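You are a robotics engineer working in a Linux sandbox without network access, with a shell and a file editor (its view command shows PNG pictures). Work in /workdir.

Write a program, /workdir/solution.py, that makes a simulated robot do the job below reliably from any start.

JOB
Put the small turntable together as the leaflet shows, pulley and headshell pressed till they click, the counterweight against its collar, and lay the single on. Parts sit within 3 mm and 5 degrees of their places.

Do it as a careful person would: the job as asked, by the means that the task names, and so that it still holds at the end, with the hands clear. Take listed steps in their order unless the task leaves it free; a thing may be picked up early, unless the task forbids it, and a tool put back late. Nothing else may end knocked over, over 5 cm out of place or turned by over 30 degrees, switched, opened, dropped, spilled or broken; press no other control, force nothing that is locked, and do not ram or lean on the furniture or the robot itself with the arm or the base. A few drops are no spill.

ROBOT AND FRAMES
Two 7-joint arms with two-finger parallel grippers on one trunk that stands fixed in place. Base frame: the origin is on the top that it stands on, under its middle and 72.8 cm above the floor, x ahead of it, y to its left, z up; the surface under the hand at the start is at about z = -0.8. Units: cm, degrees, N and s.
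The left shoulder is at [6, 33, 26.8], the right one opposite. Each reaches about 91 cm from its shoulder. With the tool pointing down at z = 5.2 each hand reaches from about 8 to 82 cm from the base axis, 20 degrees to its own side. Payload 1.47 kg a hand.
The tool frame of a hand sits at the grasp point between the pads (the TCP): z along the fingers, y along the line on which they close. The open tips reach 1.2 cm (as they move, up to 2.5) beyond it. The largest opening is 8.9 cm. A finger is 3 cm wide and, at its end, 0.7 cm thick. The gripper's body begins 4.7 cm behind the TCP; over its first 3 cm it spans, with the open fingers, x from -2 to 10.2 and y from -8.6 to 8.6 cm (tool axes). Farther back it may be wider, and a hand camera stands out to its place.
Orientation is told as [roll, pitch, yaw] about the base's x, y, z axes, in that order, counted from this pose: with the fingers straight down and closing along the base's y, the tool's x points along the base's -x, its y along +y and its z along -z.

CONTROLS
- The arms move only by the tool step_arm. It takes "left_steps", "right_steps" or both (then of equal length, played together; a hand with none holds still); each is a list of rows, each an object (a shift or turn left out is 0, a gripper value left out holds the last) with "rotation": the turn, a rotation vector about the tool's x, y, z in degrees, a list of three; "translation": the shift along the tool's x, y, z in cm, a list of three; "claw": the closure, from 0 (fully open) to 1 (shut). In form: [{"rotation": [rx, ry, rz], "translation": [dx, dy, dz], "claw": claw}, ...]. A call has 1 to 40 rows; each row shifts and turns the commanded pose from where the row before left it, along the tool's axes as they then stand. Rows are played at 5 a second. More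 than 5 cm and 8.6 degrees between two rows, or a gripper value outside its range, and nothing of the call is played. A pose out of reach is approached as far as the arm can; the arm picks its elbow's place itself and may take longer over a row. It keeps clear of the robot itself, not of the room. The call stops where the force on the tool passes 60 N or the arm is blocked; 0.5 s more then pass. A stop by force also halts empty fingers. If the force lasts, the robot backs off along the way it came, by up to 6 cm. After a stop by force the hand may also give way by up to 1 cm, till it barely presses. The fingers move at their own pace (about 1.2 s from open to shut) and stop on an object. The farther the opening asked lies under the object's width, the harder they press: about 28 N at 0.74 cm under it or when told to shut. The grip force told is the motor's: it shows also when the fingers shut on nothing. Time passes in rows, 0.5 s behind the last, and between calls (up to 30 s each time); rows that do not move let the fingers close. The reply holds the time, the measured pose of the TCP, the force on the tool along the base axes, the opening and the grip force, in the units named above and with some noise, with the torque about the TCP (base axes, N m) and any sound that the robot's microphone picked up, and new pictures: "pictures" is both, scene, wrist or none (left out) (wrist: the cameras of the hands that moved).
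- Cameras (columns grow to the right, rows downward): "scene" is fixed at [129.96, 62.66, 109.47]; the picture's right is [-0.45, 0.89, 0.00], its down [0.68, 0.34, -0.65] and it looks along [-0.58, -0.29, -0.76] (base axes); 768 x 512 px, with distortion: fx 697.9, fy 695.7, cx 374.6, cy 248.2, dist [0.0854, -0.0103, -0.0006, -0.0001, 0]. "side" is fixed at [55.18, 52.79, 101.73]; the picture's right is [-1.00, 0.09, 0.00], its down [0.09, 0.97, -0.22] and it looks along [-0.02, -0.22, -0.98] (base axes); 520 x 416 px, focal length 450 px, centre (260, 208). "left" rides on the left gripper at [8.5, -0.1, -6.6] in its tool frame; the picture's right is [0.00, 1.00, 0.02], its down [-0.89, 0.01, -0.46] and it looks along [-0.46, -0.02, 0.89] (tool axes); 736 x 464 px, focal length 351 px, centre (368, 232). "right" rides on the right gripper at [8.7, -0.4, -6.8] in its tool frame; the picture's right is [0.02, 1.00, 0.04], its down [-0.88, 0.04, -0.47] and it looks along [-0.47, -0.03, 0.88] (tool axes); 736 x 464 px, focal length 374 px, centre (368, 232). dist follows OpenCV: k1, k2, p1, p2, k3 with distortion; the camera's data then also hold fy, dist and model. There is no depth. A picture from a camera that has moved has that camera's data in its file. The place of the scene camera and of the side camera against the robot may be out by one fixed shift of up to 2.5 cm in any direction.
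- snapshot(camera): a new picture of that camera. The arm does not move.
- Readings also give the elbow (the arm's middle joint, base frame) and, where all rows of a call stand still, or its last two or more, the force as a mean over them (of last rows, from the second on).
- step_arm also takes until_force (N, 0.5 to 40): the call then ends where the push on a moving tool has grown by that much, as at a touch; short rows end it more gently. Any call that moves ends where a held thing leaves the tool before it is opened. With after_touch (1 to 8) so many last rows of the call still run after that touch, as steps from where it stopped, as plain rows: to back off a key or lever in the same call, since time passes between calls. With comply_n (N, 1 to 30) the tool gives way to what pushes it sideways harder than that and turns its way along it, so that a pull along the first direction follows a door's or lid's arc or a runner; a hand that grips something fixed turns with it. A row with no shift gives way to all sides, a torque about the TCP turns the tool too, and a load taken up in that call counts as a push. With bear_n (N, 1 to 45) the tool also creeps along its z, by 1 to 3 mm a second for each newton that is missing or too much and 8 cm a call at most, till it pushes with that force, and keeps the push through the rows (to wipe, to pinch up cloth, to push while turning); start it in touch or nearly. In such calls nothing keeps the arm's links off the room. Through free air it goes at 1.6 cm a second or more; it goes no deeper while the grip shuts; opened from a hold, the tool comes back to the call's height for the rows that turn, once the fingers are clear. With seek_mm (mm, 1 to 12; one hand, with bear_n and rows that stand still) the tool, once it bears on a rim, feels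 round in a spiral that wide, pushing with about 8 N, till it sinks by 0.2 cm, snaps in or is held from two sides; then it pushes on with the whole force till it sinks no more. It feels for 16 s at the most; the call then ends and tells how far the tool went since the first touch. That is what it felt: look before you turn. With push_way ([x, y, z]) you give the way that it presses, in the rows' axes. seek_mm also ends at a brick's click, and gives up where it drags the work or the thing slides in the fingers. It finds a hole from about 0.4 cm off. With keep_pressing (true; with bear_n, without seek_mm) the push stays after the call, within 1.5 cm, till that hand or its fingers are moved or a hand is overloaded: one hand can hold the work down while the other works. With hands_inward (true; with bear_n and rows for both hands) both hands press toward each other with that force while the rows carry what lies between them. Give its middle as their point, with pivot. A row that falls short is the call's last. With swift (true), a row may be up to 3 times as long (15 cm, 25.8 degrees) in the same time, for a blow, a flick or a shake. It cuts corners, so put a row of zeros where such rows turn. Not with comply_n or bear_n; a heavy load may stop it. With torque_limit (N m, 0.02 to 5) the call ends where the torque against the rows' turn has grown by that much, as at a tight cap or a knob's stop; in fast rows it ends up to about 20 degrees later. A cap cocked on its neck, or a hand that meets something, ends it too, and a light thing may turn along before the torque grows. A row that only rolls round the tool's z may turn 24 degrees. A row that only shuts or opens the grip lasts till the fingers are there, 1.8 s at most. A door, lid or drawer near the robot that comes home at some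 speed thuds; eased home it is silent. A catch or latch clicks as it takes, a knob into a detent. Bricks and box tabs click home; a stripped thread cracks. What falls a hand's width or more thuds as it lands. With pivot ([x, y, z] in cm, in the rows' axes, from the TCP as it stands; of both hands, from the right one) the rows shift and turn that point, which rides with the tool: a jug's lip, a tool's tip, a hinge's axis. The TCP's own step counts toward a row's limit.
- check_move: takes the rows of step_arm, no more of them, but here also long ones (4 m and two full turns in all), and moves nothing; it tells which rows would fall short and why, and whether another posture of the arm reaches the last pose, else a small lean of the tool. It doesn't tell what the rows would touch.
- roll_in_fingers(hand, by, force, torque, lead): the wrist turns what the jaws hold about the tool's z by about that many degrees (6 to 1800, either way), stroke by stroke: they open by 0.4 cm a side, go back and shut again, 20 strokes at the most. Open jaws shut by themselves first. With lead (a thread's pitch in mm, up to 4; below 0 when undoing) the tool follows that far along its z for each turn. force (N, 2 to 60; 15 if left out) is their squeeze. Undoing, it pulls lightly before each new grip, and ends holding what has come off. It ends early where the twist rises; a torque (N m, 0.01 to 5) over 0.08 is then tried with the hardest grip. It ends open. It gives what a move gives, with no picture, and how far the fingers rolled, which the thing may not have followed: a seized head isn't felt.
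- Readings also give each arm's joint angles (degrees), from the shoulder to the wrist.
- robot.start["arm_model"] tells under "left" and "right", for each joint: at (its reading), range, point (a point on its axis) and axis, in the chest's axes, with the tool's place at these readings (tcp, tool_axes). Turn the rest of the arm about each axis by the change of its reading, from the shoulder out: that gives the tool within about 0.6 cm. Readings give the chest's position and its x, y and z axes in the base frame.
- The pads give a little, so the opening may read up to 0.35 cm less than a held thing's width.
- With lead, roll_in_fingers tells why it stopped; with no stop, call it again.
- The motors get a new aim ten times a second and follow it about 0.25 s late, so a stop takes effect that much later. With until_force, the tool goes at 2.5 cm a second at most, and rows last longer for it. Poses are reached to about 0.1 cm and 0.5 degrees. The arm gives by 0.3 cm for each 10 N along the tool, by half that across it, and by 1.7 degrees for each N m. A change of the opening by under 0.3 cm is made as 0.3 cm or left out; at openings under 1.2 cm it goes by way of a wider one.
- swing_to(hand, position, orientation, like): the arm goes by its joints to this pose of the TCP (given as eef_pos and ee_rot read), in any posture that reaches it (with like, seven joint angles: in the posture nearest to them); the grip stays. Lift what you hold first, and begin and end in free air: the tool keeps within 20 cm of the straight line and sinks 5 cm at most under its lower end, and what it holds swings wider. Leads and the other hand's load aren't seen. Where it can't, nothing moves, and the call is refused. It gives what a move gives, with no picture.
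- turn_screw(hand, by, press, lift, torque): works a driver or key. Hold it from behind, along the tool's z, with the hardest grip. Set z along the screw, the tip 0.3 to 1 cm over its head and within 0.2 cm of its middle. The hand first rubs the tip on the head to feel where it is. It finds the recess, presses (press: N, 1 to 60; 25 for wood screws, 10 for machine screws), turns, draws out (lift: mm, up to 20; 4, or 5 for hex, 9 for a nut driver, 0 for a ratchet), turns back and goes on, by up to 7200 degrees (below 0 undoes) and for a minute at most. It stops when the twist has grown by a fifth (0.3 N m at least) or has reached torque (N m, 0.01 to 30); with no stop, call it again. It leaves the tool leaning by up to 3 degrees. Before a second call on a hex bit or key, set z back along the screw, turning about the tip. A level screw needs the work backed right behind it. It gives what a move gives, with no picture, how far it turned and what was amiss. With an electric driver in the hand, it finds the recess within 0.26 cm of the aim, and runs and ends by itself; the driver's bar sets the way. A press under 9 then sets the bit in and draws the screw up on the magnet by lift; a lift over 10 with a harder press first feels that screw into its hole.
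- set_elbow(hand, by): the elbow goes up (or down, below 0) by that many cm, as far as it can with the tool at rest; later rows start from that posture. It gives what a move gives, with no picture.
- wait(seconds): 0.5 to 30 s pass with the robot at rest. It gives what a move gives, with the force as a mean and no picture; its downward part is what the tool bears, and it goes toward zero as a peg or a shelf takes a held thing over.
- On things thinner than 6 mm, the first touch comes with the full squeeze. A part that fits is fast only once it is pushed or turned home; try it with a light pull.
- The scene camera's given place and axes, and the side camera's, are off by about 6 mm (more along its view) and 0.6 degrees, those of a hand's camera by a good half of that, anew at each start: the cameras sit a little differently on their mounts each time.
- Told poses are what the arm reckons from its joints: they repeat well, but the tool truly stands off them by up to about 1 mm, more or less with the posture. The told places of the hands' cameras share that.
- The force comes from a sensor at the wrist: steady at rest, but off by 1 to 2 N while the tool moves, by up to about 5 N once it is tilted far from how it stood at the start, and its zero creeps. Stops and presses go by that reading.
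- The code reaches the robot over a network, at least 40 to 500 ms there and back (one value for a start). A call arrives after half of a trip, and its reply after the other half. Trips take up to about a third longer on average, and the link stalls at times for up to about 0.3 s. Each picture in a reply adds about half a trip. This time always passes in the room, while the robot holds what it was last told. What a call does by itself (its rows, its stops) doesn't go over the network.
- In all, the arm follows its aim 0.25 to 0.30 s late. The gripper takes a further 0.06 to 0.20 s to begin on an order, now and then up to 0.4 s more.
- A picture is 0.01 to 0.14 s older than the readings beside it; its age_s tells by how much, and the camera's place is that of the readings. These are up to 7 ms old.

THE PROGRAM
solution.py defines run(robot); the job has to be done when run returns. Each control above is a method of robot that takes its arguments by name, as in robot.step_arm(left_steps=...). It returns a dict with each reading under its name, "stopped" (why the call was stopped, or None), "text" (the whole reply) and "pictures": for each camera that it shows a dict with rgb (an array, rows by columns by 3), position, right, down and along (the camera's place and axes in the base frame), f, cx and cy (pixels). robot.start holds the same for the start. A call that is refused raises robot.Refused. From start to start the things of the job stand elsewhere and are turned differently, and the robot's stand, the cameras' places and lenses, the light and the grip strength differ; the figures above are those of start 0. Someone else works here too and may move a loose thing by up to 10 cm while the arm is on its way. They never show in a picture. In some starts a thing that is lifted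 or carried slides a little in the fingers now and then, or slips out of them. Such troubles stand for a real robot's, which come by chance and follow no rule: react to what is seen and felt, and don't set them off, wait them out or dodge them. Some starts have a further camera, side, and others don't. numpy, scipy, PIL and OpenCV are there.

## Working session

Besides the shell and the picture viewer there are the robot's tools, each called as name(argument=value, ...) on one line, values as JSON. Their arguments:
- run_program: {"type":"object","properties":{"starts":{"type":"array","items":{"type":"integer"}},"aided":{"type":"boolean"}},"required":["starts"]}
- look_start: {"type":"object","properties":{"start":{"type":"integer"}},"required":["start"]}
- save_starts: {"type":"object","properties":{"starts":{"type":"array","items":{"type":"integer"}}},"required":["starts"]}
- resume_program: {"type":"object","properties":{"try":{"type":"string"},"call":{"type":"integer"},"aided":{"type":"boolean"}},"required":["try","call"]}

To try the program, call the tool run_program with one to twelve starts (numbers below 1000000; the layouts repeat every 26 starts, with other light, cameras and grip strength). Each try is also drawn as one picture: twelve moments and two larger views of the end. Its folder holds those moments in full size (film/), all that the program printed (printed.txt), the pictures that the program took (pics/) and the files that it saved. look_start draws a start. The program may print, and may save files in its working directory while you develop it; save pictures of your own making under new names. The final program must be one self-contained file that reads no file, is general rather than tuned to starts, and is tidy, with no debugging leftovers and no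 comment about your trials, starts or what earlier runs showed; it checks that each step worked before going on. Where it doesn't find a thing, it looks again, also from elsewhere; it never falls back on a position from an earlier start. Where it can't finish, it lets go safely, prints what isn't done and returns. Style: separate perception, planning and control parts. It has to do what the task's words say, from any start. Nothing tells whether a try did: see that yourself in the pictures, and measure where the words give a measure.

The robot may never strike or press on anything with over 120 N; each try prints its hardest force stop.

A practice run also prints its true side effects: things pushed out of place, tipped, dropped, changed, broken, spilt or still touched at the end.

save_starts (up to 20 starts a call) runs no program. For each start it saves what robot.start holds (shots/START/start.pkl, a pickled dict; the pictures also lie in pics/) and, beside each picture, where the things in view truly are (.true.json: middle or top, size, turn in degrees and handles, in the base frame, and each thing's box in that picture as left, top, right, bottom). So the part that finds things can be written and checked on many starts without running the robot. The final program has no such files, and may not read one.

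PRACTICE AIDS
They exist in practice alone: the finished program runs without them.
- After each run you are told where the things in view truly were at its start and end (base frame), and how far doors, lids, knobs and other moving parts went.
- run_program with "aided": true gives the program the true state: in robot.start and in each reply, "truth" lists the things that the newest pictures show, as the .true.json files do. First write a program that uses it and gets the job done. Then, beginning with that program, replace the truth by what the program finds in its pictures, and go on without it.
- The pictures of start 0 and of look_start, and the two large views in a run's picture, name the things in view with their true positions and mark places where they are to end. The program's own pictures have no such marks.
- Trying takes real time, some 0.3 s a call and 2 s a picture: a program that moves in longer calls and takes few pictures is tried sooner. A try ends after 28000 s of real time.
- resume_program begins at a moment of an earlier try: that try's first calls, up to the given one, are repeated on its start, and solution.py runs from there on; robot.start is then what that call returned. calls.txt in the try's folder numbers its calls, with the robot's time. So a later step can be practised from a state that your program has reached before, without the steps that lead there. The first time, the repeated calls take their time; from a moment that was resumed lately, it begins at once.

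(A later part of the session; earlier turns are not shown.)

```bash
cd /workdir && cat src/00_head.py src/10_solids.py src/12_models.py
```

```text
"""Assembles the small turntable in the order of its leaflet and lays the single on.

Lengths are in cm, angles in degrees, forces in N; poses are 4 x 4 matrices in the base frame.
The file has five parts: geometry, models, perception, planning and control.
"""

from contextlib import contextmanager
from copy import copy
from dataclasses import dataclass, field
from functools import lru_cache
from itertools import combinations, product

import cv2
import numpy as np
from scipy.optimize import least_squares
from scipy.spatial.distance import cdist
from scipy.spatial.transform import Rotation

# ======================================================================================
# Geometry
# ======================================================================================

X, Y, Z = np.eye(3)


def unit(v):
    v = np.asarray(v, float)
    return v / np.maximum(np.linalg.norm(v, axis=-1, keepdims=True), 1e-12)


def pose(rotation=None, position=(0, 0, 0)):
    result = np.eye(4)
    if rotation is not None:
        result[:3, :3] = rotation
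    result[:3, 3] = position
    return result


def shift(vector):
    return pose(None, vector)


def rotation_of(vector):
    """Rotation matrix of a rotation vector in degrees."""
    return cv2.Rodrigues(np.radians(np.asarray(vector, float)))[0]


def vector_of(rotation):
    """Rotation vector in degrees of a rotation matrix or pose."""
    return Rotation.from_matrix(rotation[:3, :3]).as_rotvec(degrees=True)


def turn(axis, angle, about=(0, 0, 0)):
    rotation = rotation_of(unit(axis) * angle)
    return pose(rotation, about - rotation @ about)


def inverse(frame):
    return pose(frame[:3, :3].T, -frame[:3, :3].T @ frame[:3, 3])


def carry(frame, points):
    """Points given in a frame, expressed in that frame's parent."""
    return np.asarray(points, float) @ frame[:3, :3].T + frame[:3, 3]


def heading(vector):
    return np.degrees(np.arctan2(vector[1], vector[0]))


def toward(angle):
    return np.array([np.cos(np.radians(angle)), np.sin(np.radians(angle)), 0.0])


def wrapped(angle):
    return (angle + 180) % 360 - 180


def angle_between(a, b):
    return np.degrees(np.arccos(np.clip(unit(a) @ unit(b), -1, 1)))


def aligning(a, b, about=(0, 0, 0)):
    """The shortest turn that takes direction a to direction b."""
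    axis = np.cross(a, b)
    if np.linalg.norm(axis) < 1e-9:
        axis = np.cross(a, Y if abs(unit(a)[1]) < 0.9 else X)
    return turn(axis, angle_between(a, b), about)


def between(start, end, share):
    """The pose at a share of the straight way from start to end."""
    rotation = rotation_of(share * vector_of(end @ inverse(start))) @ start[:3, :3]
    return pose(rotation, start[:3, 3] + share * (end[:3, 3] - start[:3, 3]))


def separation(a, b):
    """Distance and angle between two poses."""
    return np.linalg.norm(a[:3, 3] - b[:3, 3]), np.linalg.norm(vector_of(inverse(a) @ b))


# ======================================================================================
# Models: the parts, their holders and the hand, made of blocks and rods
# ======================================================================================


class Solid:
    """A convex piece of a body. Its rim points each lie between two faces."""

    CREASE_WEIGHT = 0.25

    def __init__(self, frame, half, paint, bevel, traced):
        self.frame, self.unframe = frame, inverse(frame)
        self.half, self.paint, self.bevel, self.traced = np.array(half), paint, bevel, traced
        self.reach = np.linalg.norm(self.half)
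        self.rim = self.face_a = self.face_b = None

    def moved(self, frame):
        twin = copy(self)
        twin.frame, twin.unframe = frame @ self.frame, self.unframe @ inverse(frame)
        return twin

    def outline(self, eye):
        """Edge points seen from the eye, their outward normals and their weights."""
        sight = eye - self.rim
        sees_a = (sight * self.face_a).sum(1) > self.bevel
        sees_b = (sight * self.face_b).sum(1) > self.bevel
        seen = sees_a | sees_b
        crease = (sees_a & sees_b)[seen, None]
        face_a, face_b = self.face_a[seen], self.face_b[seen]
        normals = unit(np.cross(np.cross(face_a, face_b), sight[seen]))
        corner = unit(face_a + face_b)
        normals *= np.sign((normals * np.where(crease, face_a, corner)).sum(1))[:, None]
        points = self.rim[seen] + self.bevel * np.where(crease, corner, normals)
        return points, normals, np.where(crease[:, 0], self.CREASE_WEIGHT, 1.0)

    @staticmethod
    def _slab(start, rays, half):
        rays = np.where(np.abs(rays) < 1e-9, 1e-9, rays)
        a, b = (-half - start) / rays, (half - start) / rays
        return np.minimum(a, b), np.maximum(a, b)

    @staticmethod
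    def _spread(half_length):
        count = int(np.clip(half_length / 0.07, 2, 12 + 2 * half_length))
        return (2 * (np.arange(count) + 0.5) / count - 1) * half_length


class Block(Solid):
    def __init__(self, low, high, paint, bevel=0.0, traced=True, frame=None):
        low, high = np.minimum(low, high), np.maximum(low, high)
        frame = (np.eye(4) if frame is None else frame) @ shift((low + high) / 2)
        super().__init__(frame, (high - low) / 2, paint, bevel, traced)
        core, axes, rows = self.half - bevel, np.eye(3), []
        for along, sign_a, sign_b in product(range(3), (-1, 1), (-1, 1)):
            a, b = sign_a * axes[along - 2], sign_b * axes[along - 1]
            rows += [((a + b) * core + s * axes[along], a, b) for s in self._spread(core[along])]
        self.rim, self.face_a, self.face_b = np.array(rows).transpose(1, 0, 2)

    def entry(self, eye, rays):
        """How far along each ray the solid begins (infinite for a miss)."""
        near, far = self._slab(eye, rays, self.half)
        near, far = near.max(1), far.min(1)
        return np.where((near < far) & (near > 0), near, np.inf)

    def distance(self, points):
        over = np.abs(points) - self.half
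        return np.linalg.norm(np.maximum(over, 0), axis=1) + np.minimum(over.max(1), 0)


class Rod(Solid):
    def __init__(self, base, axis, span, radius, paint, bevel=0.04, traced=True):
        frame = shift(base + np.mean(span) * axis) @ aligning(Z, axis)
        super().__init__(frame, (radius, radius, (span[1] - span[0]) / 2), paint, bevel, traced)
        self.radius = radius
        angles = self._spread(np.pi * radius) / radius
        if radius > 0.5:
            angles = np.r_[angles, angles + np.pi / len(angles)]
        out = np.tile(np.c_[np.cos(angles), np.sin(angles), 0 * angles], (2, 1))
        cap = np.repeat([Z, -Z], len(angles), axis=0)
        self.rim, self.face_a, self.face_b = (out + cap) * (self.half - bevel), out, cap

    def outline(self, eye):
        points, normals, weights = super().outline(eye)
        away = np.hypot(*eye[:2])
        if away <= self.radius or self.half[2] < 0.1:
            return points, normals, weights
        spread = np.degrees(np.arccos(self.radius / away))
        heights = self._spread(self.half[2] - self.bevel)
        sides = np.repeat([toward(heading(eye) + s * spread) for s in (-1, 1)], len(heights), 0)
        flanks = sides * self.radius + np.outer(np.tile(heights, 2), Z)
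        return np.r_[points, flanks], np.r_[normals, sides], np.r_[weights, np.ones(len(sides))]

    def entry(self, eye, rays):
        near, far = self._slab(eye[2], rays[:, 2], self.half[2])
        a = np.maximum((rays[:, :2] ** 2).sum(1), 1e-12)
        b = rays[:, :2] @ eye[:2]
        square = b * b - a * (eye[:2] @ eye[:2] - self.radius ** 2)
        root = np.sqrt(np.maximum(square, 0))
        near, far = np.maximum(near, (-b - root) / a), np.minimum(far, (-b + root) / a)
        return np.where((square > 0) & (near < far) & (near > 0), near, np.inf)

    def distance(self, points):
        over = np.c_[np.hypot(points[:, 0], points[:, 1]), np.abs(points[:, 2])] - self.half[1:]
        return np.linalg.norm(np.maximum(over, 0), axis=1) + np.minimum(over.max(1), 0)


class Spot(Rod):
    """A round mark on a face: a label or the mouth of a hole."""

    def __init__(self, centre, normal, radius, paint):
        super().__init__(np.array(centre, float), normal, (0, 0.002 / radius), radius, paint, 0)

    def outline(self, eye):
        front = (self.face_b[:, 2] > 0) & (unit(eye)[2] > 0.2)
        points, out = self.rim[front], self.face_a[front]
        normals = unit(np.cross(np.cross(Z, out), eye - points))
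        return points, normals, np.ones(len(points))


@dataclass
class Body:
    """A rigid thing at a pose. While it is held, grip is the frame between the pads."""

    name: str
    solids: tuple
    frame: np.ndarray = field(default_factory=pose)
    grip: np.ndarray = None

    @property
    def position(self):
        return self.frame[:3, 3]

    @property
    def up(self):
        return self.frame[:3, 2]

    @property
    def middle(self):
        """The centre of its main solid."""
        return carry(self.frame, self.solids[0].frame[:3, 3])

    @property
    def extent(self):
        """Half the length of its longest solid."""
        return max(solid.half.max() for solid in self.solids)

    @property
    def is_round(self):
        """Whether it looks the same however it is spun about its z."""
        return all(isinstance(solid, Rod) and np.abs(solid.frame[:2, 2:]).max() < 1e-6
                   for solid in self.solids)

    def at(self, frame):
        return Body(self.name, self.solids, frame, self.grip)

    def distance(self, points):
        local = carry(inverse(self.frame), points)
        return np.min([s.distance(carry(s.unframe, local)) for s in self.solids], axis=0)


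def apart_from(body, bodies):
    return [other for other in bodies if other.name != body.name]


def joined(bodies):
    """The bodies as one, with the first one's name and frame."""
    base = inverse(bodies[0].frame)
    solids = tuple(solid.moved(base @ body.frame) for body in bodies for solid in body.solids)
    return Body(bodies[0].name, solids, bodies[0].frame)


@lru_cache(maxsize=None)
def skin(solids):
    """Points spread over the surface of solids."""
    patches = []
    for solid in solids:
        spacing = np.clip(solid.reach / 5, 0.4, 1.3)
        counts = np.ceil(2 * solid.half / spacing).astype(int) + 1
        grid = np.array(list(product(*(np.linspace(-1, 1, n) for n in counts))))
        grid = grid[np.abs(grid).max(1) == 1]
        if isinstance(solid, Rod):
            grid[:, :2] = unit(grid[:, :2]) * np.abs(grid[:, :2]).max(1, keepdims=True)
        patches.append(carry(solid.frame, grid * solid.half))
    return np.concatenate(patches)


ORIGIN = np.zeros(3)

# Seats in the plinth's frame, whose origin lies under its middle.
DECK = 4.2
BEARING = np.array([-3.5, 0.0, 5.6])
IDLER_POST = np.array([-6.91, -2.39, 5.9])
MOTOR = np.array([-8.77, -3.69, 5.6])
ARM_POST = np.array([9.5, 6.2, 6.8])
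ARM_REST = np.array([9.5, -2.8, 0.0])

# The tone arm's frame: origin under its pivot, x along the tube toward the headshell.
TUBE = np.array([0.0, 0.0, 2.4])
COLLAR_FACE, STUB_END, TUBE_END, PLUG_END = -1.6, -4.0, 11.2, 12.0

# The hub's frame has its origin under its disc; the headshell's lies in its socket's mouth.
HUB_HEIGHT, SHAFT_LENGTH, SPINDLE_TOP = 1.6, 1.5, 3.7
PLATTER_HEIGHT = 1.0
HEADSHELL_FOOT = -1.25

# Holders in the board's frame, whose origin lies in the middle of its top.
BOARD_HALF, BOARD_HEIGHT = np.array([39.0, 15.0]), 0.9
PLATTER_STAND = np.array([-24.2, -3.8, 2.2])
SINGLE_STAND = np.array([25.8, -3.8, 2.5])
ARM_STAND = np.array([-36.2, -2.9, 2.6])
HUB_STAND = np.array([20.45, 11.2, 1.6])
CRADLE = np.array([-10.9, 11.2, 0.0])
STAND_RADIUS = 3.0


def post(top, radius, paint, foot=DECK, **options):
    return Rod(top, Z, (foot - top[2], 0), radius, paint, **options)


SOLIDS = {
    "plinth": (
        Block((-13, -9.5, 4.1), (13, 9.5, DECK), "cream"),
        Block((-13.5, -10, 0), (13.5, 10, 4.1), "wood", traced=False),
        post(BEARING, 0.9, "brass"),
        Spot(BEARING, Z, 0.43, "hole"),
        post(IDLER_POST, 0.6, "steel"),
        Rod(IDLER_POST, Z, (-0.2, 1.1), 0.25, "steel", 0.12),
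        post(MOTOR, 1.0, "black"),
        Rod(MOTOR, Z, (-0.2, 1.0), 0.2, "steel", 0.1),
        post(ARM_POST, 1.4, "black", DECK - 0.15, bevel=0.15),
        Rod(ARM_POST, Z, (-0.2, 1.9), 0.4, "steel", 0.15),
        Block(ARM_REST + (-0.5, -0.5, DECK), ARM_REST + (0.5, 0.5, 8.2), "black"),
        Block(ARM_REST + (-0.9, -0.5, 8.0), ARM_REST + (0.9, 0.5, 9.8), "black", traced=False),
    ),
    "pulley": (
        Rod(ORIGIN, Z, (0, 1.4), 0.7, "brass", 0.1),
        Spot(ORIGIN, -Z, 0.25, "hole"),
    ),
    "idler": (
        Rod(ORIGIN, Z, (0, 1.0), 1.5, "black", 0.08),
        Spot(Z, Z, 0.8, "white"),
        Spot(Z, Z, 0.26, "hole"),
    ),
    "hub": (
        Rod(ORIGIN, Z, (0, HUB_HEIGHT), 2.6, "steel", 0.08),
        Rod(ORIGIN, Z, (1.3, SPINDLE_TOP), 0.35, "steel", 0.2),
        Rod(ORIGIN, Z, (-SHAFT_LENGTH, 0.2), 0.4, "steel", 0.1),
    ),
    "platter": (
        Rod(ORIGIN, Z, (0, PLATTER_HEIGHT), 7.5, "teal", 0.08),
        Spot(PLATTER_HEIGHT * Z, Z, 0.38, "hole"),
    ),
    "tone arm": (
        Rod(ORIGIN, Z, (0, 3.0), 1.1, "black", 0.1),
        Rod(TUBE, X, (0, TUBE_END), 0.4, "steel"),
        Rod(TUBE, X, (TUBE_END - 0.2, PLUG_END), 0.25, "brass", 0.1),
        Rod(TUBE, X, (COLLAR_FACE, 0), 0.6, "black"),
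        Rod(TUBE, X, (STUB_END, 0), 0.35, "steel", 0.1),
    ),
    "counterweight": (
        Rod(ORIGIN, Z, (-0.8, 0.8), 1.2, "brass", 0.08),
        Spot(0.8 * Z, Z, 0.39, "hole"),
        Spot(-0.8 * Z, -Z, 0.39, "hole"),
    ),
    "headshell": (
        Block((1.0, -0.79, 0.07), (4.16, 0.79, 0.33), "black"),
        Rod(ORIGIN, X, (0, 1.2), 0.55, "black"),
        Block((1.68, -0.7, HEADSHELL_FOOT), (3.88, 0.7, 0.07), "yellow", 0.05),
        Rod(np.array([3.0, 0.75, 0.22]), unit((0, 0.75, 0.16)), (0, 0.8), 0.11, "steel"),
        Rod(np.array([3.0, 1.5, 0.38]), unit((0, 0.6, 0.42)), (0, 0.75), 0.11, "steel"),
    ),
    "adaptor": (
        Rod(ORIGIN, Z, (0, 1.4), 1.85, "steel", 0.08),
        Spot(1.4 * Z, Z, 0.39, "hole"),
    ),
    "single": (
        Rod(ORIGIN, Z, (0, 0.18), 8.75, "black"),
        Spot(0.18 * Z, Z, 4.33, "orange"),
        Spot(0.18 * Z, Z, 1.9, "hole"),
    ),
    "board": (
        Block((*-BOARD_HALF + 0.4, -0.05), (*BOARD_HALF - 0.4, 0), "red"),
        Block((*-BOARD_HALF, -BOARD_HEIGHT), (*BOARD_HALF, -0.06), "wood", traced=False),
        post(PLATTER_STAND, STAND_RADIUS, "wood", 0, traced=False),
        Rod(PLATTER_STAND, Z, (0, 0.8), 0.3, "wood", traced=False),
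        post(SINGLE_STAND, STAND_RADIUS, "wood", 0, traced=False),
        Rod(SINGLE_STAND, Z, (0, 0.6), 1.8, "wood"),
        post(ARM_STAND, 1.4, "wood", 0),
        Rod(ARM_STAND, Z, (0, 1.9), 0.4, "wood", traced=False),
        Block(ARM_STAND + (-0.9, 8.3, -2.6), ARM_STAND + (0.9, 9.3, 3.0), "wood", traced=False),
        post(HUB_STAND, 1.3, "wood", 0),
        Block(CRADLE + (-1.5, -1.1, 0), CRADLE + (-1.1, 1.1, 0.55), "wood"),
        Block(CRADLE + (1.1, -1.1, 0), CRADLE + (1.5, 1.1, 0.55), "wood"),
    ),
    "table": (Block((-52, -19, -5), (52, 28, -BOARD_HEIGHT), "wood", traced=False),),
    "anything": (Block((-40, -16, 0), (40, 22, 11), "white", traced=False),),
    "leaflet": (Block((-45, -12, 0), (40, 0, 30), "white", traced=False,
                      frame=shift((0, -17, -BOARD_HEIGHT)) @ turn(X, 24)),
                Block((-45, -45, 0), (40, -29, 26), "white", traced=False)),
}


def model(name, frame):
    return Body(name, SOLIDS[name], frame)


class Scene:
    """What is known of the things: their poses, and which parts are on the plinth."""

    def __init__(self):
        self.bodies, self.last_seen, self.assembled = {}, {}, ["plinth"]

    def __getitem__(self, name):
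        return self.bodies[name]

    def __contains__(self, name):
        return name in self.bodies

    def put(self, *bodies):
        for body in bodies:
            self.bodies[body.name], self.last_seen[body.name] = body, body.middle
            if body.name == "board":
                self.put(model("table", body.frame))

    def forget(self, name):
        self.bodies.pop(name, None)

    def others(self, *names):
        return [body for name, body in self.bodies.items() if name not in names]

    def assembly(self):
        return joined([self[name] for name in self.assembled])

    def move_assembly(self, frame):
        change = frame @ inverse(self["plinth"].frame)
        self.put(*(self[name].at(change @ self[name].frame) for name in self.assembled))


MAX_OPENING = 8.89


def tip_reach(opening):
    """How far the fingertips stand beyond the TCP; they swing on 5.5 cm links."""
    return np.sqrt(5.5 ** 2 - (opening / 2 - 0.9) ** 2) - 3.0


@lru_cache(maxsize=None)
def hand_solids(opening):
    """The fingers (first six), then the knuckles, housing and camera, in the tool frame."""
    pad, tip = opening / 2, tip_reach(opening)
    knuckle = np.interp(opening, (0, 2.2, 5.3, MAX_OPENING), (5.1, 6.15, 7.5, 8.6))
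    knuckle_z = np.interp(opening, (0, 2.2, 5.3, MAX_OPENING), (-4.0, -4.3, -5.1, -6.5))
    pieces = [((-1.5, pad, tip - 3.9), (1.5, pad + 0.65, tip)),
              ((-1.0, pad + 0.6, tip - 3.9), (1.0, pad + 1.35, tip - 1.15)),
              ((-1.7, pad + 0.3, -5.0), (1.7, pad + 1.8, tip - 3.9)),
              ((-1.5, pad + 1.5, -6.0), (1.5, pad + 3.0, tip - 5.4)),
              ((-1.0, 3.0, -8.0), (1.0, knuckle, knuckle_z))]
    boxes = [(np.multiply(low, (1, side, 1)), np.multiply(high, (1, side, 1)))
             for low, high in pieces for side in (-1, 1)]
    boxes += [((-2.4, -5.15, -15), (3.9, 5.15, -4.7)), ((-5.8, -2.2, -15), (-2.0, 2.2, -7.8)),
              ((6.8, -2.6, -10.5), (12.0, 2.6, -5.6)), ((3.5, -1.0, -13), (8.0, 1.0, -9.0))]
    return tuple(Block(low, high, "black", traced=False) for low, high in boxes)
```

```bash
cd /workdir && cat src/20_vision.py src/30_search.py src/34_layout.py
```

```text
# ======================================================================================
# Perception: pictures, and fitting the models' edges to them
# ======================================================================================


class Mount:
    """What is learnt of a camera: the error of its told place, and the hues it gives the deck."""

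    def __init__(self):
        self.correction, self.deck = np.eye(4), None


class View:
    """One picture with its camera, and the fingers that stand in it."""

    def __init__(self, picture, mount, fingers=()):
        self.rgb = np.ascontiguousarray(picture["rgb"][..., :3], np.uint8)
        self.smooth = cv2.GaussianBlur(self.rgb.astype(np.float32), (0, 0), 0.7)
        axes = np.column_stack([picture[key] for key in ("right", "down", "along")])
        self.told = pose(Rotation.from_matrix(axes).as_matrix(), picture["position"])
        self.focal = np.array([picture["f"], picture.get("fy", picture["f"])])
        self.centre = np.array([picture["cx"], picture["cy"]]) - 0.5
        self.distortion = picture.get("dist")
        self.size = np.array(self.rgb.shape[1::-1])
        self.mount, self.fingers = mount, list(fingers)
        self.maps = None

    @property
    def frame(self):
        return self.told @ self.mount.correction

    @property
    def eye(self):
        return self.frame[:3, 3]

    def project(self, points):
        local = carry(inverse(self.frame), points)
        flat = np.clip(local[..., :2] / np.maximum(local[..., 2:], 1e-3), -3, 3)
        if self.distortion is not None:
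            k1, k2, p1, p2, k3 = self.distortion
            x, y = flat[..., :1], flat[..., 1:]
            r2 = np.minimum(x * x + y * y, 1.5)
            flat = flat * (1 + r2 * (k1 + r2 * (k2 + r2 * k3)) + 2 * (p1 * y + p2 * x))
            flat = flat + r2 * np.array([p2, p1])
        return flat * self.focal + self.centre

    def shows(self, pixels, border=3):
        return np.all((pixels >= border) & (pixels <= self.size - 1 - border), axis=-1)

    def scale(self, point):
        """Pixels per cm at a point."""
        return self.focal[0] / np.linalg.norm(point - self.eye)


def sample(image, pixels):
    """The image's values at a two-dimensional array of pixel positions."""
    return cv2.remap(image, pixels.astype(np.float32), None, cv2.INTER_LINEAR,
                     borderMode=cv2.BORDER_REPLICATE)


def cast(eye, rays, bodies):
    """For unit rays from the eye: the distance to the first solid met, and its paint."""
    depth, paint = np.full(len(rays), np.inf), np.full(len(rays), "", "U8")
    axis = unit(rays.sum(0))
    spread = np.arccos(np.clip((rays @ axis).min(initial=1), -1, 1))
    for body in bodies:
        for solid in body.solids:
            frame = body.frame @ solid.frame
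            offset = frame[:3, 3] - eye
            away = np.sqrt(offset @ offset)
            if away > solid.reach:
                if offset @ axis < away * np.cos(min(spread + np.arcsin(solid.reach / away), 3)):
                    continue
            hit = solid.entry(-offset @ frame[:3, :3], rays @ frame[:3, :3])
            nearer = hit < depth
            depth[nearer], paint[nearer] = hit[nearer], solid.paint
    return depth, paint


def visible_edges(body, eye, others=()):
    """The body's edge points that can show from the eye, with normals and weights."""
    pieces, others = [], apart_from(body, others)
    for solid in body.solids:
        if solid.traced:
            frame = body.frame @ solid.frame
            points, normals, weights = solid.outline(carry(inverse(frame), eye))
            pieces.append((carry(frame, points), normals @ frame[:3, :3].T, weights,
                           np.full(len(points), solid.paint, "U8"),
                           np.full((len(points), 1), 0.02 + 0.45 * solid.bevel)))
    points, normals, weights, paints, nudges = map(np.concatenate, zip(*pieces))
    away = np.linalg.norm(points - eye, axis=1)
    rays = unit(points + nudges * normals - eye)
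    depth, behind = cast(eye, rays, [body, *others])
    keep = (depth > away - 0.12) & ~((paints == "black") & (behind == "black"))
    for side in (-0.12, 0.12) if others else ():
        keep &= cast(eye, unit(points + side * normals - eye), others)[0] > away - 0.5
    return points[keep], normals[keep], weights[keep]


@dataclass
class EdgeMatch:
    """Model edge points of one view and how far off (px) the picture's edges lie."""

    points: np.ndarray
    slopes: np.ndarray
    weights: np.ndarray
    offsets: np.ndarray
    clarity: np.ndarray


def match_edges(view, edges, reach):
    """Looks along each edge point's normal, within reach (px), for the picture's edge."""
    points, normals, weights = edges
    inside = view.shows(view.project(points))
    points, normals, weights = points[inside], normals[inside], weights[inside]
    if len(points) < 4:
        return None
    pixels = view.project(points)
    jacobian = np.stack([view.project(points + 0.01 * axis) - pixels for axis in (X, Y, Z)], 2)
    along = unit(np.einsum("nij,nj->ni", jacobian, np.cross(normals, points - view.eye)))
    across = along[:, ::-1] * (1, -1)
    steps = np.arange(-reach - 1.5, reach + 1.51, 0.5)
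    line = pixels[:, None] + steps[:, None] * across[:, None]
    left, middle, right = (sample(view.smooth, line + s * along[:, None]) for s in (-1, 0, 1))
    profile = (left + middle + right) / 3
    strength = np.linalg.norm(profile[:, 2:] - profile[:, :-2], axis=2)
    sideways = np.linalg.norm(right - left, axis=2)[:, 2:-2] / 2
    before, here, after = strength[:, :-2], strength[:, 1:-1], strength[:, 2:]
    clear = np.maximum(here - 1.5 * sideways - 2.0, 0)
    clear = clear / (clear + 6) * ((here >= before) & (here > after))
    rows = np.arange(len(points))
    best = rows, np.argmax(clear * np.exp(-0.7 * (steps[2:-2] / reach) ** 2), axis=1)
    bend = np.minimum(before[best] - 2 * here[best] + after[best], -1e-6)
    offsets = steps[2:-2][best[1]] + np.clip(0.25 * (before[best] - after[best]) / bend, -0.3, 0.3)
    slopes = np.einsum("ni,nij->nj", across, jacobian) / 0.01
    return EdgeMatch(points, slopes, weights, offsets, clear[best])


def twist_rows(match, frame):
    """How the edge offsets answer to a shift (cm) and turn (degrees) in a frame's axes."""
    moments = np.radians(np.cross(match.points - frame[:3, 3], match.slopes))
    return np.c_[match.slopes @ frame[:3, :3], moments @ frame[:3, :3]]


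def twisted(twist):
    return pose(rotation_of(twist[3:]), twist[:3])


def robust_step(rows, offsets, weights, freedom, so_far, tolerance):
    """The least-squares step that discounts outliers; freedom is each unknown's spread."""
    stiffness = 1 / np.maximum(freedom, 1e-4) ** 2
    step = np.zeros(rows.shape[1])
    for width in (3, 2, 1, 1):
        trust = weights / (1 + ((offsets - rows @ step) / (width * tolerance)) ** 2) ** 2
        weighted = rows.T * (trust / (4 * tolerance ** 2))
        step = np.linalg.solve(weighted @ rows + np.diag(stiffness),
                               weighted @ offsets - stiffness * so_far)
    return step


FREE = (1, 1, 1, 15, 15, 15)
LEVEL = (1, 1, 1, 0, 0, 15)
SLIDING = (1, 1, 0, 0, 0, 15)
NEAR, FAR = (5, 3, 2, 1.5), (20, 14, 9, 5, 3, 2, 1.5)


def fit(body, views, freedom, others=(), reaches=NEAR):
    """Moves the body till its edges lie on the pictures'.

    Freedom tells how far it may shift and turn: along the base's axes, or the tool's if held.
    """
    frame = shift(body.middle) if body.grip is None else body.grip
    first, twist = body, np.zeros(6)
    for reach in reaches:
        matches = [match_edges(view, visible_edges(body, view.eye, [*others, *view.fingers]), reach)
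                   for view in views]
        matches = [match for match in matches if match]
        if not matches:
            break
        moved = frame @ shift(twist[:3])
        twist += robust_step(np.concatenate([twist_rows(m, moved) for m in matches]),
                             np.concatenate([m.offsets for m in matches]),
                             np.concatenate([m.weights * m.clarity for m in matches]),
                             np.array(freedom, float), twist, reach / 3)
        body = body.at(frame @ twisted(twist) @ inverse(frame) @ first.frame)
    if body.is_round:
        return body.at(pose((aligning(first.up, body.up) @ first.frame)[:3, :3], body.position))
    return body


def edge_support(body, views, others=(), tolerance=1.0):
    """The share of the body's visible edges that the pictures confirm."""
    found = total = 0.0
    for view in views:
        match = match_edges(view, visible_edges(body, view.eye, [*others, *view.fingers]), 2)
        if match:
            close = np.exp(-0.5 * (match.offsets / tolerance) ** 2)
            found += match.weights @ (np.minimum(match.clarity / 0.4, 1) * close)
            total += match.weights.sum()
    return found / (total + 3)


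def best_fit(body, views, freedom, others):
    """The better of a fit that looks near and one that looks far, and its support."""
    near, far = (fit(body, views, freedom, others, reaches) for reaches in (NEAR, FAR))
    near_support, far_support = (edge_support(b, views, others) for b in (near, far))
    return (far, far_support) if far_support > near_support + 0.03 else (near, near_support)


def calibrate_by_texture(views):
    """Corrects the views' shared mount so that the rays to matched spots meet."""
    sift, matcher = cv2.SIFT_create(1500, contrastThreshold=0.02), cv2.BFMatcher()
    spots = [sift.detectAndCompute(cv2.cvtColor(v.rgb, cv2.COLOR_RGB2GRAY), None) for v in views]
    pairs = np.array([(i, j, *spots[i][0][best.queryIdx].pt, *spots[j][0][best.trainIdx].pt)
                      for i, j in combinations(range(len(views)), 2)
                      if min(len(spots[i][0]), len(spots[j][0])) > 1
                      for best, second in matcher.knnMatch(spots[i][1], spots[j][1], k=2)
                      if best.distance < 0.7 * second.distance]).reshape(-1, 6)
    told = np.array([view.told for view in views])

    def misses(twist, pairs):
        frames, ends = told @ twisted(twist), []
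        for index, pixels in ((pairs[:, 0], pairs[:, 2:4]), (pairs[:, 1], pairs[:, 4:])):
            frame = frames[index.astype(int)]
            local = np.c_[(pixels - 0.25 - views[0].centre) / views[0].focal, np.ones(len(pairs))]
            ends.append((frame[:, :3, 3], np.einsum("nij,nj->ni", frame[:, :3, :3], unit(local))))
        (eye_a, a), (eye_b, b) = ends
        base = eye_b - eye_a
        lever = np.sqrt((np.cross(a, base) ** 2 + np.cross(b, base) ** 2).sum(1) + 1e-9)
        return np.r_[views[0].focal[0] * (np.cross(a, b) * base).sum(1) / lever, twist]

    moved = np.linalg.norm(pairs[:, 2:4] - pairs[:, 4:], axis=1) > 3
    pairs = pairs[moved & (np.abs(misses(np.zeros(6), pairs)[:-6]) < 15)]
    twist = np.zeros(6)
    for loss, width in (("soft_l1", 1.0), ("cauchy", 0.5)):
        twist = least_squares(misses, twist, args=(pairs,), loss=loss, f_scale=width).x
    views[0].mount.correction = twisted(twist)


def calibrate_by_edges(views, bodies, freedom, reaches=(3, 2, 1.5, 1.5), others=()):
    """Fits the views' shared mount and the bodies together; returns the moved bodies."""
    mount, bodies = views[0].mount, list(bodies)
    spreads = np.r_[np.ones(6), np.tile(freedom, len(bodies))]
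    total = np.zeros(len(spreads))
    for reach in reaches:
        rows, offsets, weights = [], [], []
        for view, (index, body) in product(views, enumerate(bodies, 1)):
            around = [b for b in bodies if b is not body] + [*others, *view.fingers]
            match = match_edges(view, visible_edges(body, view.eye, around), reach)
            if match:
                block = np.zeros((len(match.points), len(spreads)))
                block[:, :6] = -twist_rows(match, view.frame)
                block[:, 6 * index:6 * index + 6] = twist_rows(match, shift(body.middle))
                rows.append(block)
                offsets.append(match.offsets)
                weights.append(match.weights * match.clarity)
        if not rows:
            break
        step = robust_step(*map(np.concatenate, (rows, offsets, weights)), spreads, total, reach / 3)
        total += step
        mount.correction = mount.correction @ twisted(step[:6])
        bodies = [b.at(shift(b.middle) @ twisted(twist) @ shift(-b.middle) @ b.frame)
                  for b, twist in zip(bodies, step[6:].reshape(-1, 6))]
    return bodies


# ======================================================================================
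# Perception: finding things
# ======================================================================================

COLOURS = {"red": (128, 68, 59), "cream": (217, 199, 165), "teal": (74, 143, 129),
           "orange": (212, 102, 66), "black": (56, 48, 43), "wood": (200, 156, 106),
           "brass": (170, 115, 40), "steel": (160, 140, 120), "hole": (40, 32, 25)}


def hues(rgb):
    """Red against green, green against blue, and brightness, on a log scale."""
    return (np.log(rgb + 15) @ [[1, 0, 0.2], [-1, 0.5, 0.2], [0, -0.5, 0.1]]).astype(np.float32)


def level_grid(centre, half, spacing):
    steps = np.arange(-round(half / spacing), round(half / spacing) + 1) * spacing
    return centre + steps[None, :, None] * X + steps[:, None, None] * Y


def top_view(views, grid):
    """The colours that the views show at the points of a grid."""
    total, count = np.full(grid.shape, 1.2), np.full((*grid.shape[:2], 1), 0.01)
    for view in views:
        pixels = view.project(grid)
        seen = view.shows(pixels)[..., None]
        total, count = total + seen * sample(view.smooth, pixels), count + seen
    return total / count


def match_from_above(body, height, views, centre, reach, spacing, yaws):
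    """The level pose at which a large body's colours, at a height, fit the views best."""
    top = body.solids[0]
    grid = level_grid(ORIGIN, top.reach + 2, spacing)
    _, paints = cast(1000 * Z, unit(grid.reshape(-1, 3) - 1000 * Z), [body.at(pose())])
    ground = COLOURS["wood" if top.paint == "red" else "red"]
    pattern = hues(np.array([COLOURS.get(p, ground) for p in paints]).reshape(grid.shape))
    margin = np.ones((2 * round(1.5 / spacing) + 1,) * 2)
    mask = cv2.dilate((paints != "").reshape(grid.shape[:2]).astype(np.uint8), margin)
    field_grid = level_grid(centre + height * Z, reach + top.reach, spacing)
    seen, middle, best = hues(top_view(views, field_grid)), len(grid) // 2, (None, -1.0)
    for yaw in yaws:
        spin = cv2.getRotationMatrix2D((middle, middle), -float(yaw), 1)
        turned, turned_mask = (cv2.warpAffine(image, spin, mask.shape, flags=cv2.INTER_NEAREST)
                               for image in (pattern, mask))
        scores = cv2.matchTemplate(seen, turned, cv2.TM_CCOEFF_NORMED, mask=turned_mask)
        scores = np.where(np.abs(scores) <= 1, scores, 0)
        row, column = np.unravel_index(scores.argmax(), scores.shape)
        if scores[row, column] > best[1]:
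            x, y, _ = field_grid[row + middle, column + middle]
            best = body.at(shift((x, y, centre[2])) @ turn(Z, yaw)), scores[row, column]
    return best


def find_board(views, centre, reach):
    """The board, told by its colour and by the discs and the deck that it carries."""
    deck = Body("deck", (Block((-9, -10, 0), (7, 2, 0.5), "cream"),))
    laden = joined([model("board", pose()), model("platter", shift(PLATTER_STAND)),
                    model("single", shift(SINGLE_STAND)), deck])
    found, _ = match_from_above(laden, 3, views, centre, reach, 1.5, range(0, 360, 8))
    yaws = heading(found.frame[:3, 0]) + np.arange(-7, 8)
    found, score = match_from_above(laden, 3, views, found.position, 8, 0.6, yaws)
    return model("board", found.frame), score


PARTS = ("platter", "single", "tone arm", "hub", "adaptor", "headshell", "idler", "counterweight",
         "pulley")
STANDS = {"platter": shift(PLATTER_STAND), "single": shift(SINGLE_STAND),
          "tone arm": shift(ARM_STAND) @ turn(Z, 90)}


def find_plinth(assembly, views, centre, reach, freedom):
    """The plinth with what it carries; None if the views do not show it."""
    rough, _ = match_from_above(assembly, DECK, views, centre, reach, 0.5, range(0, 360, 4))
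    guesses = [fit(rough.at(rough.frame @ turn(Z, flip)), views, freedom, (), FAR[1:])
               for flip in (0, 180)]
    supports = [edge_support(guess, views) for guess in guesses]
    return guesses[np.argmax(supports)] if max(supports) > LIKELY else None


def confirmed(body, views, known, freedom=FREE):
    """The loose part fitted anew near its pose; None if the views do not show it there."""
    body = squared(best_fit(body, views, freedom, known)[0], views, known)
    return body if belief(body, views, known) > LIKELY else None


def find_disc(name, views, known, centre, reach):
    """A disc near the centre, at whichever height the views agree on it."""
    matches = [match_from_above(model(name, pose()), 0.5, views, centre * (1, 1, 0) + height * Z,
                                reach, 0.5, [0]) for height in range(0, 12, 2)]
    rough, _ = max(matches, key=lambda match: match[1])
    return confirmed(fit(rough, views, FREE, known, FAR[:2]), views, known)


def find_layout(views, centre):
    """The board, the plinth and the parts on stands; this also calibrates the views' camera."""
    calibrate_by_texture(views)
    board, _ = find_board(views, centre, 20)
    plinth = find_plinth(model("plinth", pose()), views, board.position, 25, LEVEL)
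    if plinth is None:
        return [board]
    deck = np.concatenate([main_colours(plinth, view) for view in views])
    views[0].mount.deck = np.median(hues(deck), axis=0)
    board = board.at(shift((plinth.position - board.position) * Z) @ board.frame)
    board = fit(board, views, (2, 2, 0.1, 0, 0, 5), [plinth], FAR[1:])
    parts = [confirmed(model(name, board.frame @ stand), views, [board, plinth], LEVEL)
             for name, stand in STANDS.items()]
    return calibrate_by_edges(views, [board, plinth, *filter(None, parts)], LEVEL)


def review(scene, names, views, centre, reach):
    """Checks the named parts that the views show, and searches near the centre for missing ones."""
    for name in names:
        near = nearest_views(views, scene[name].middle) if name in scene else []
        if len(near) > 1:
            body = confirmed(scene[name], near, scene.others())
            scene.put(body) if body else scene.forget(name)
    for name in names:
        if name not in scene:
            search = find_small_part if name in ATTITUDES else find_disc
            scene.put(*filter(None, [search(name, views, scene.others(), centre, reach)]))
```

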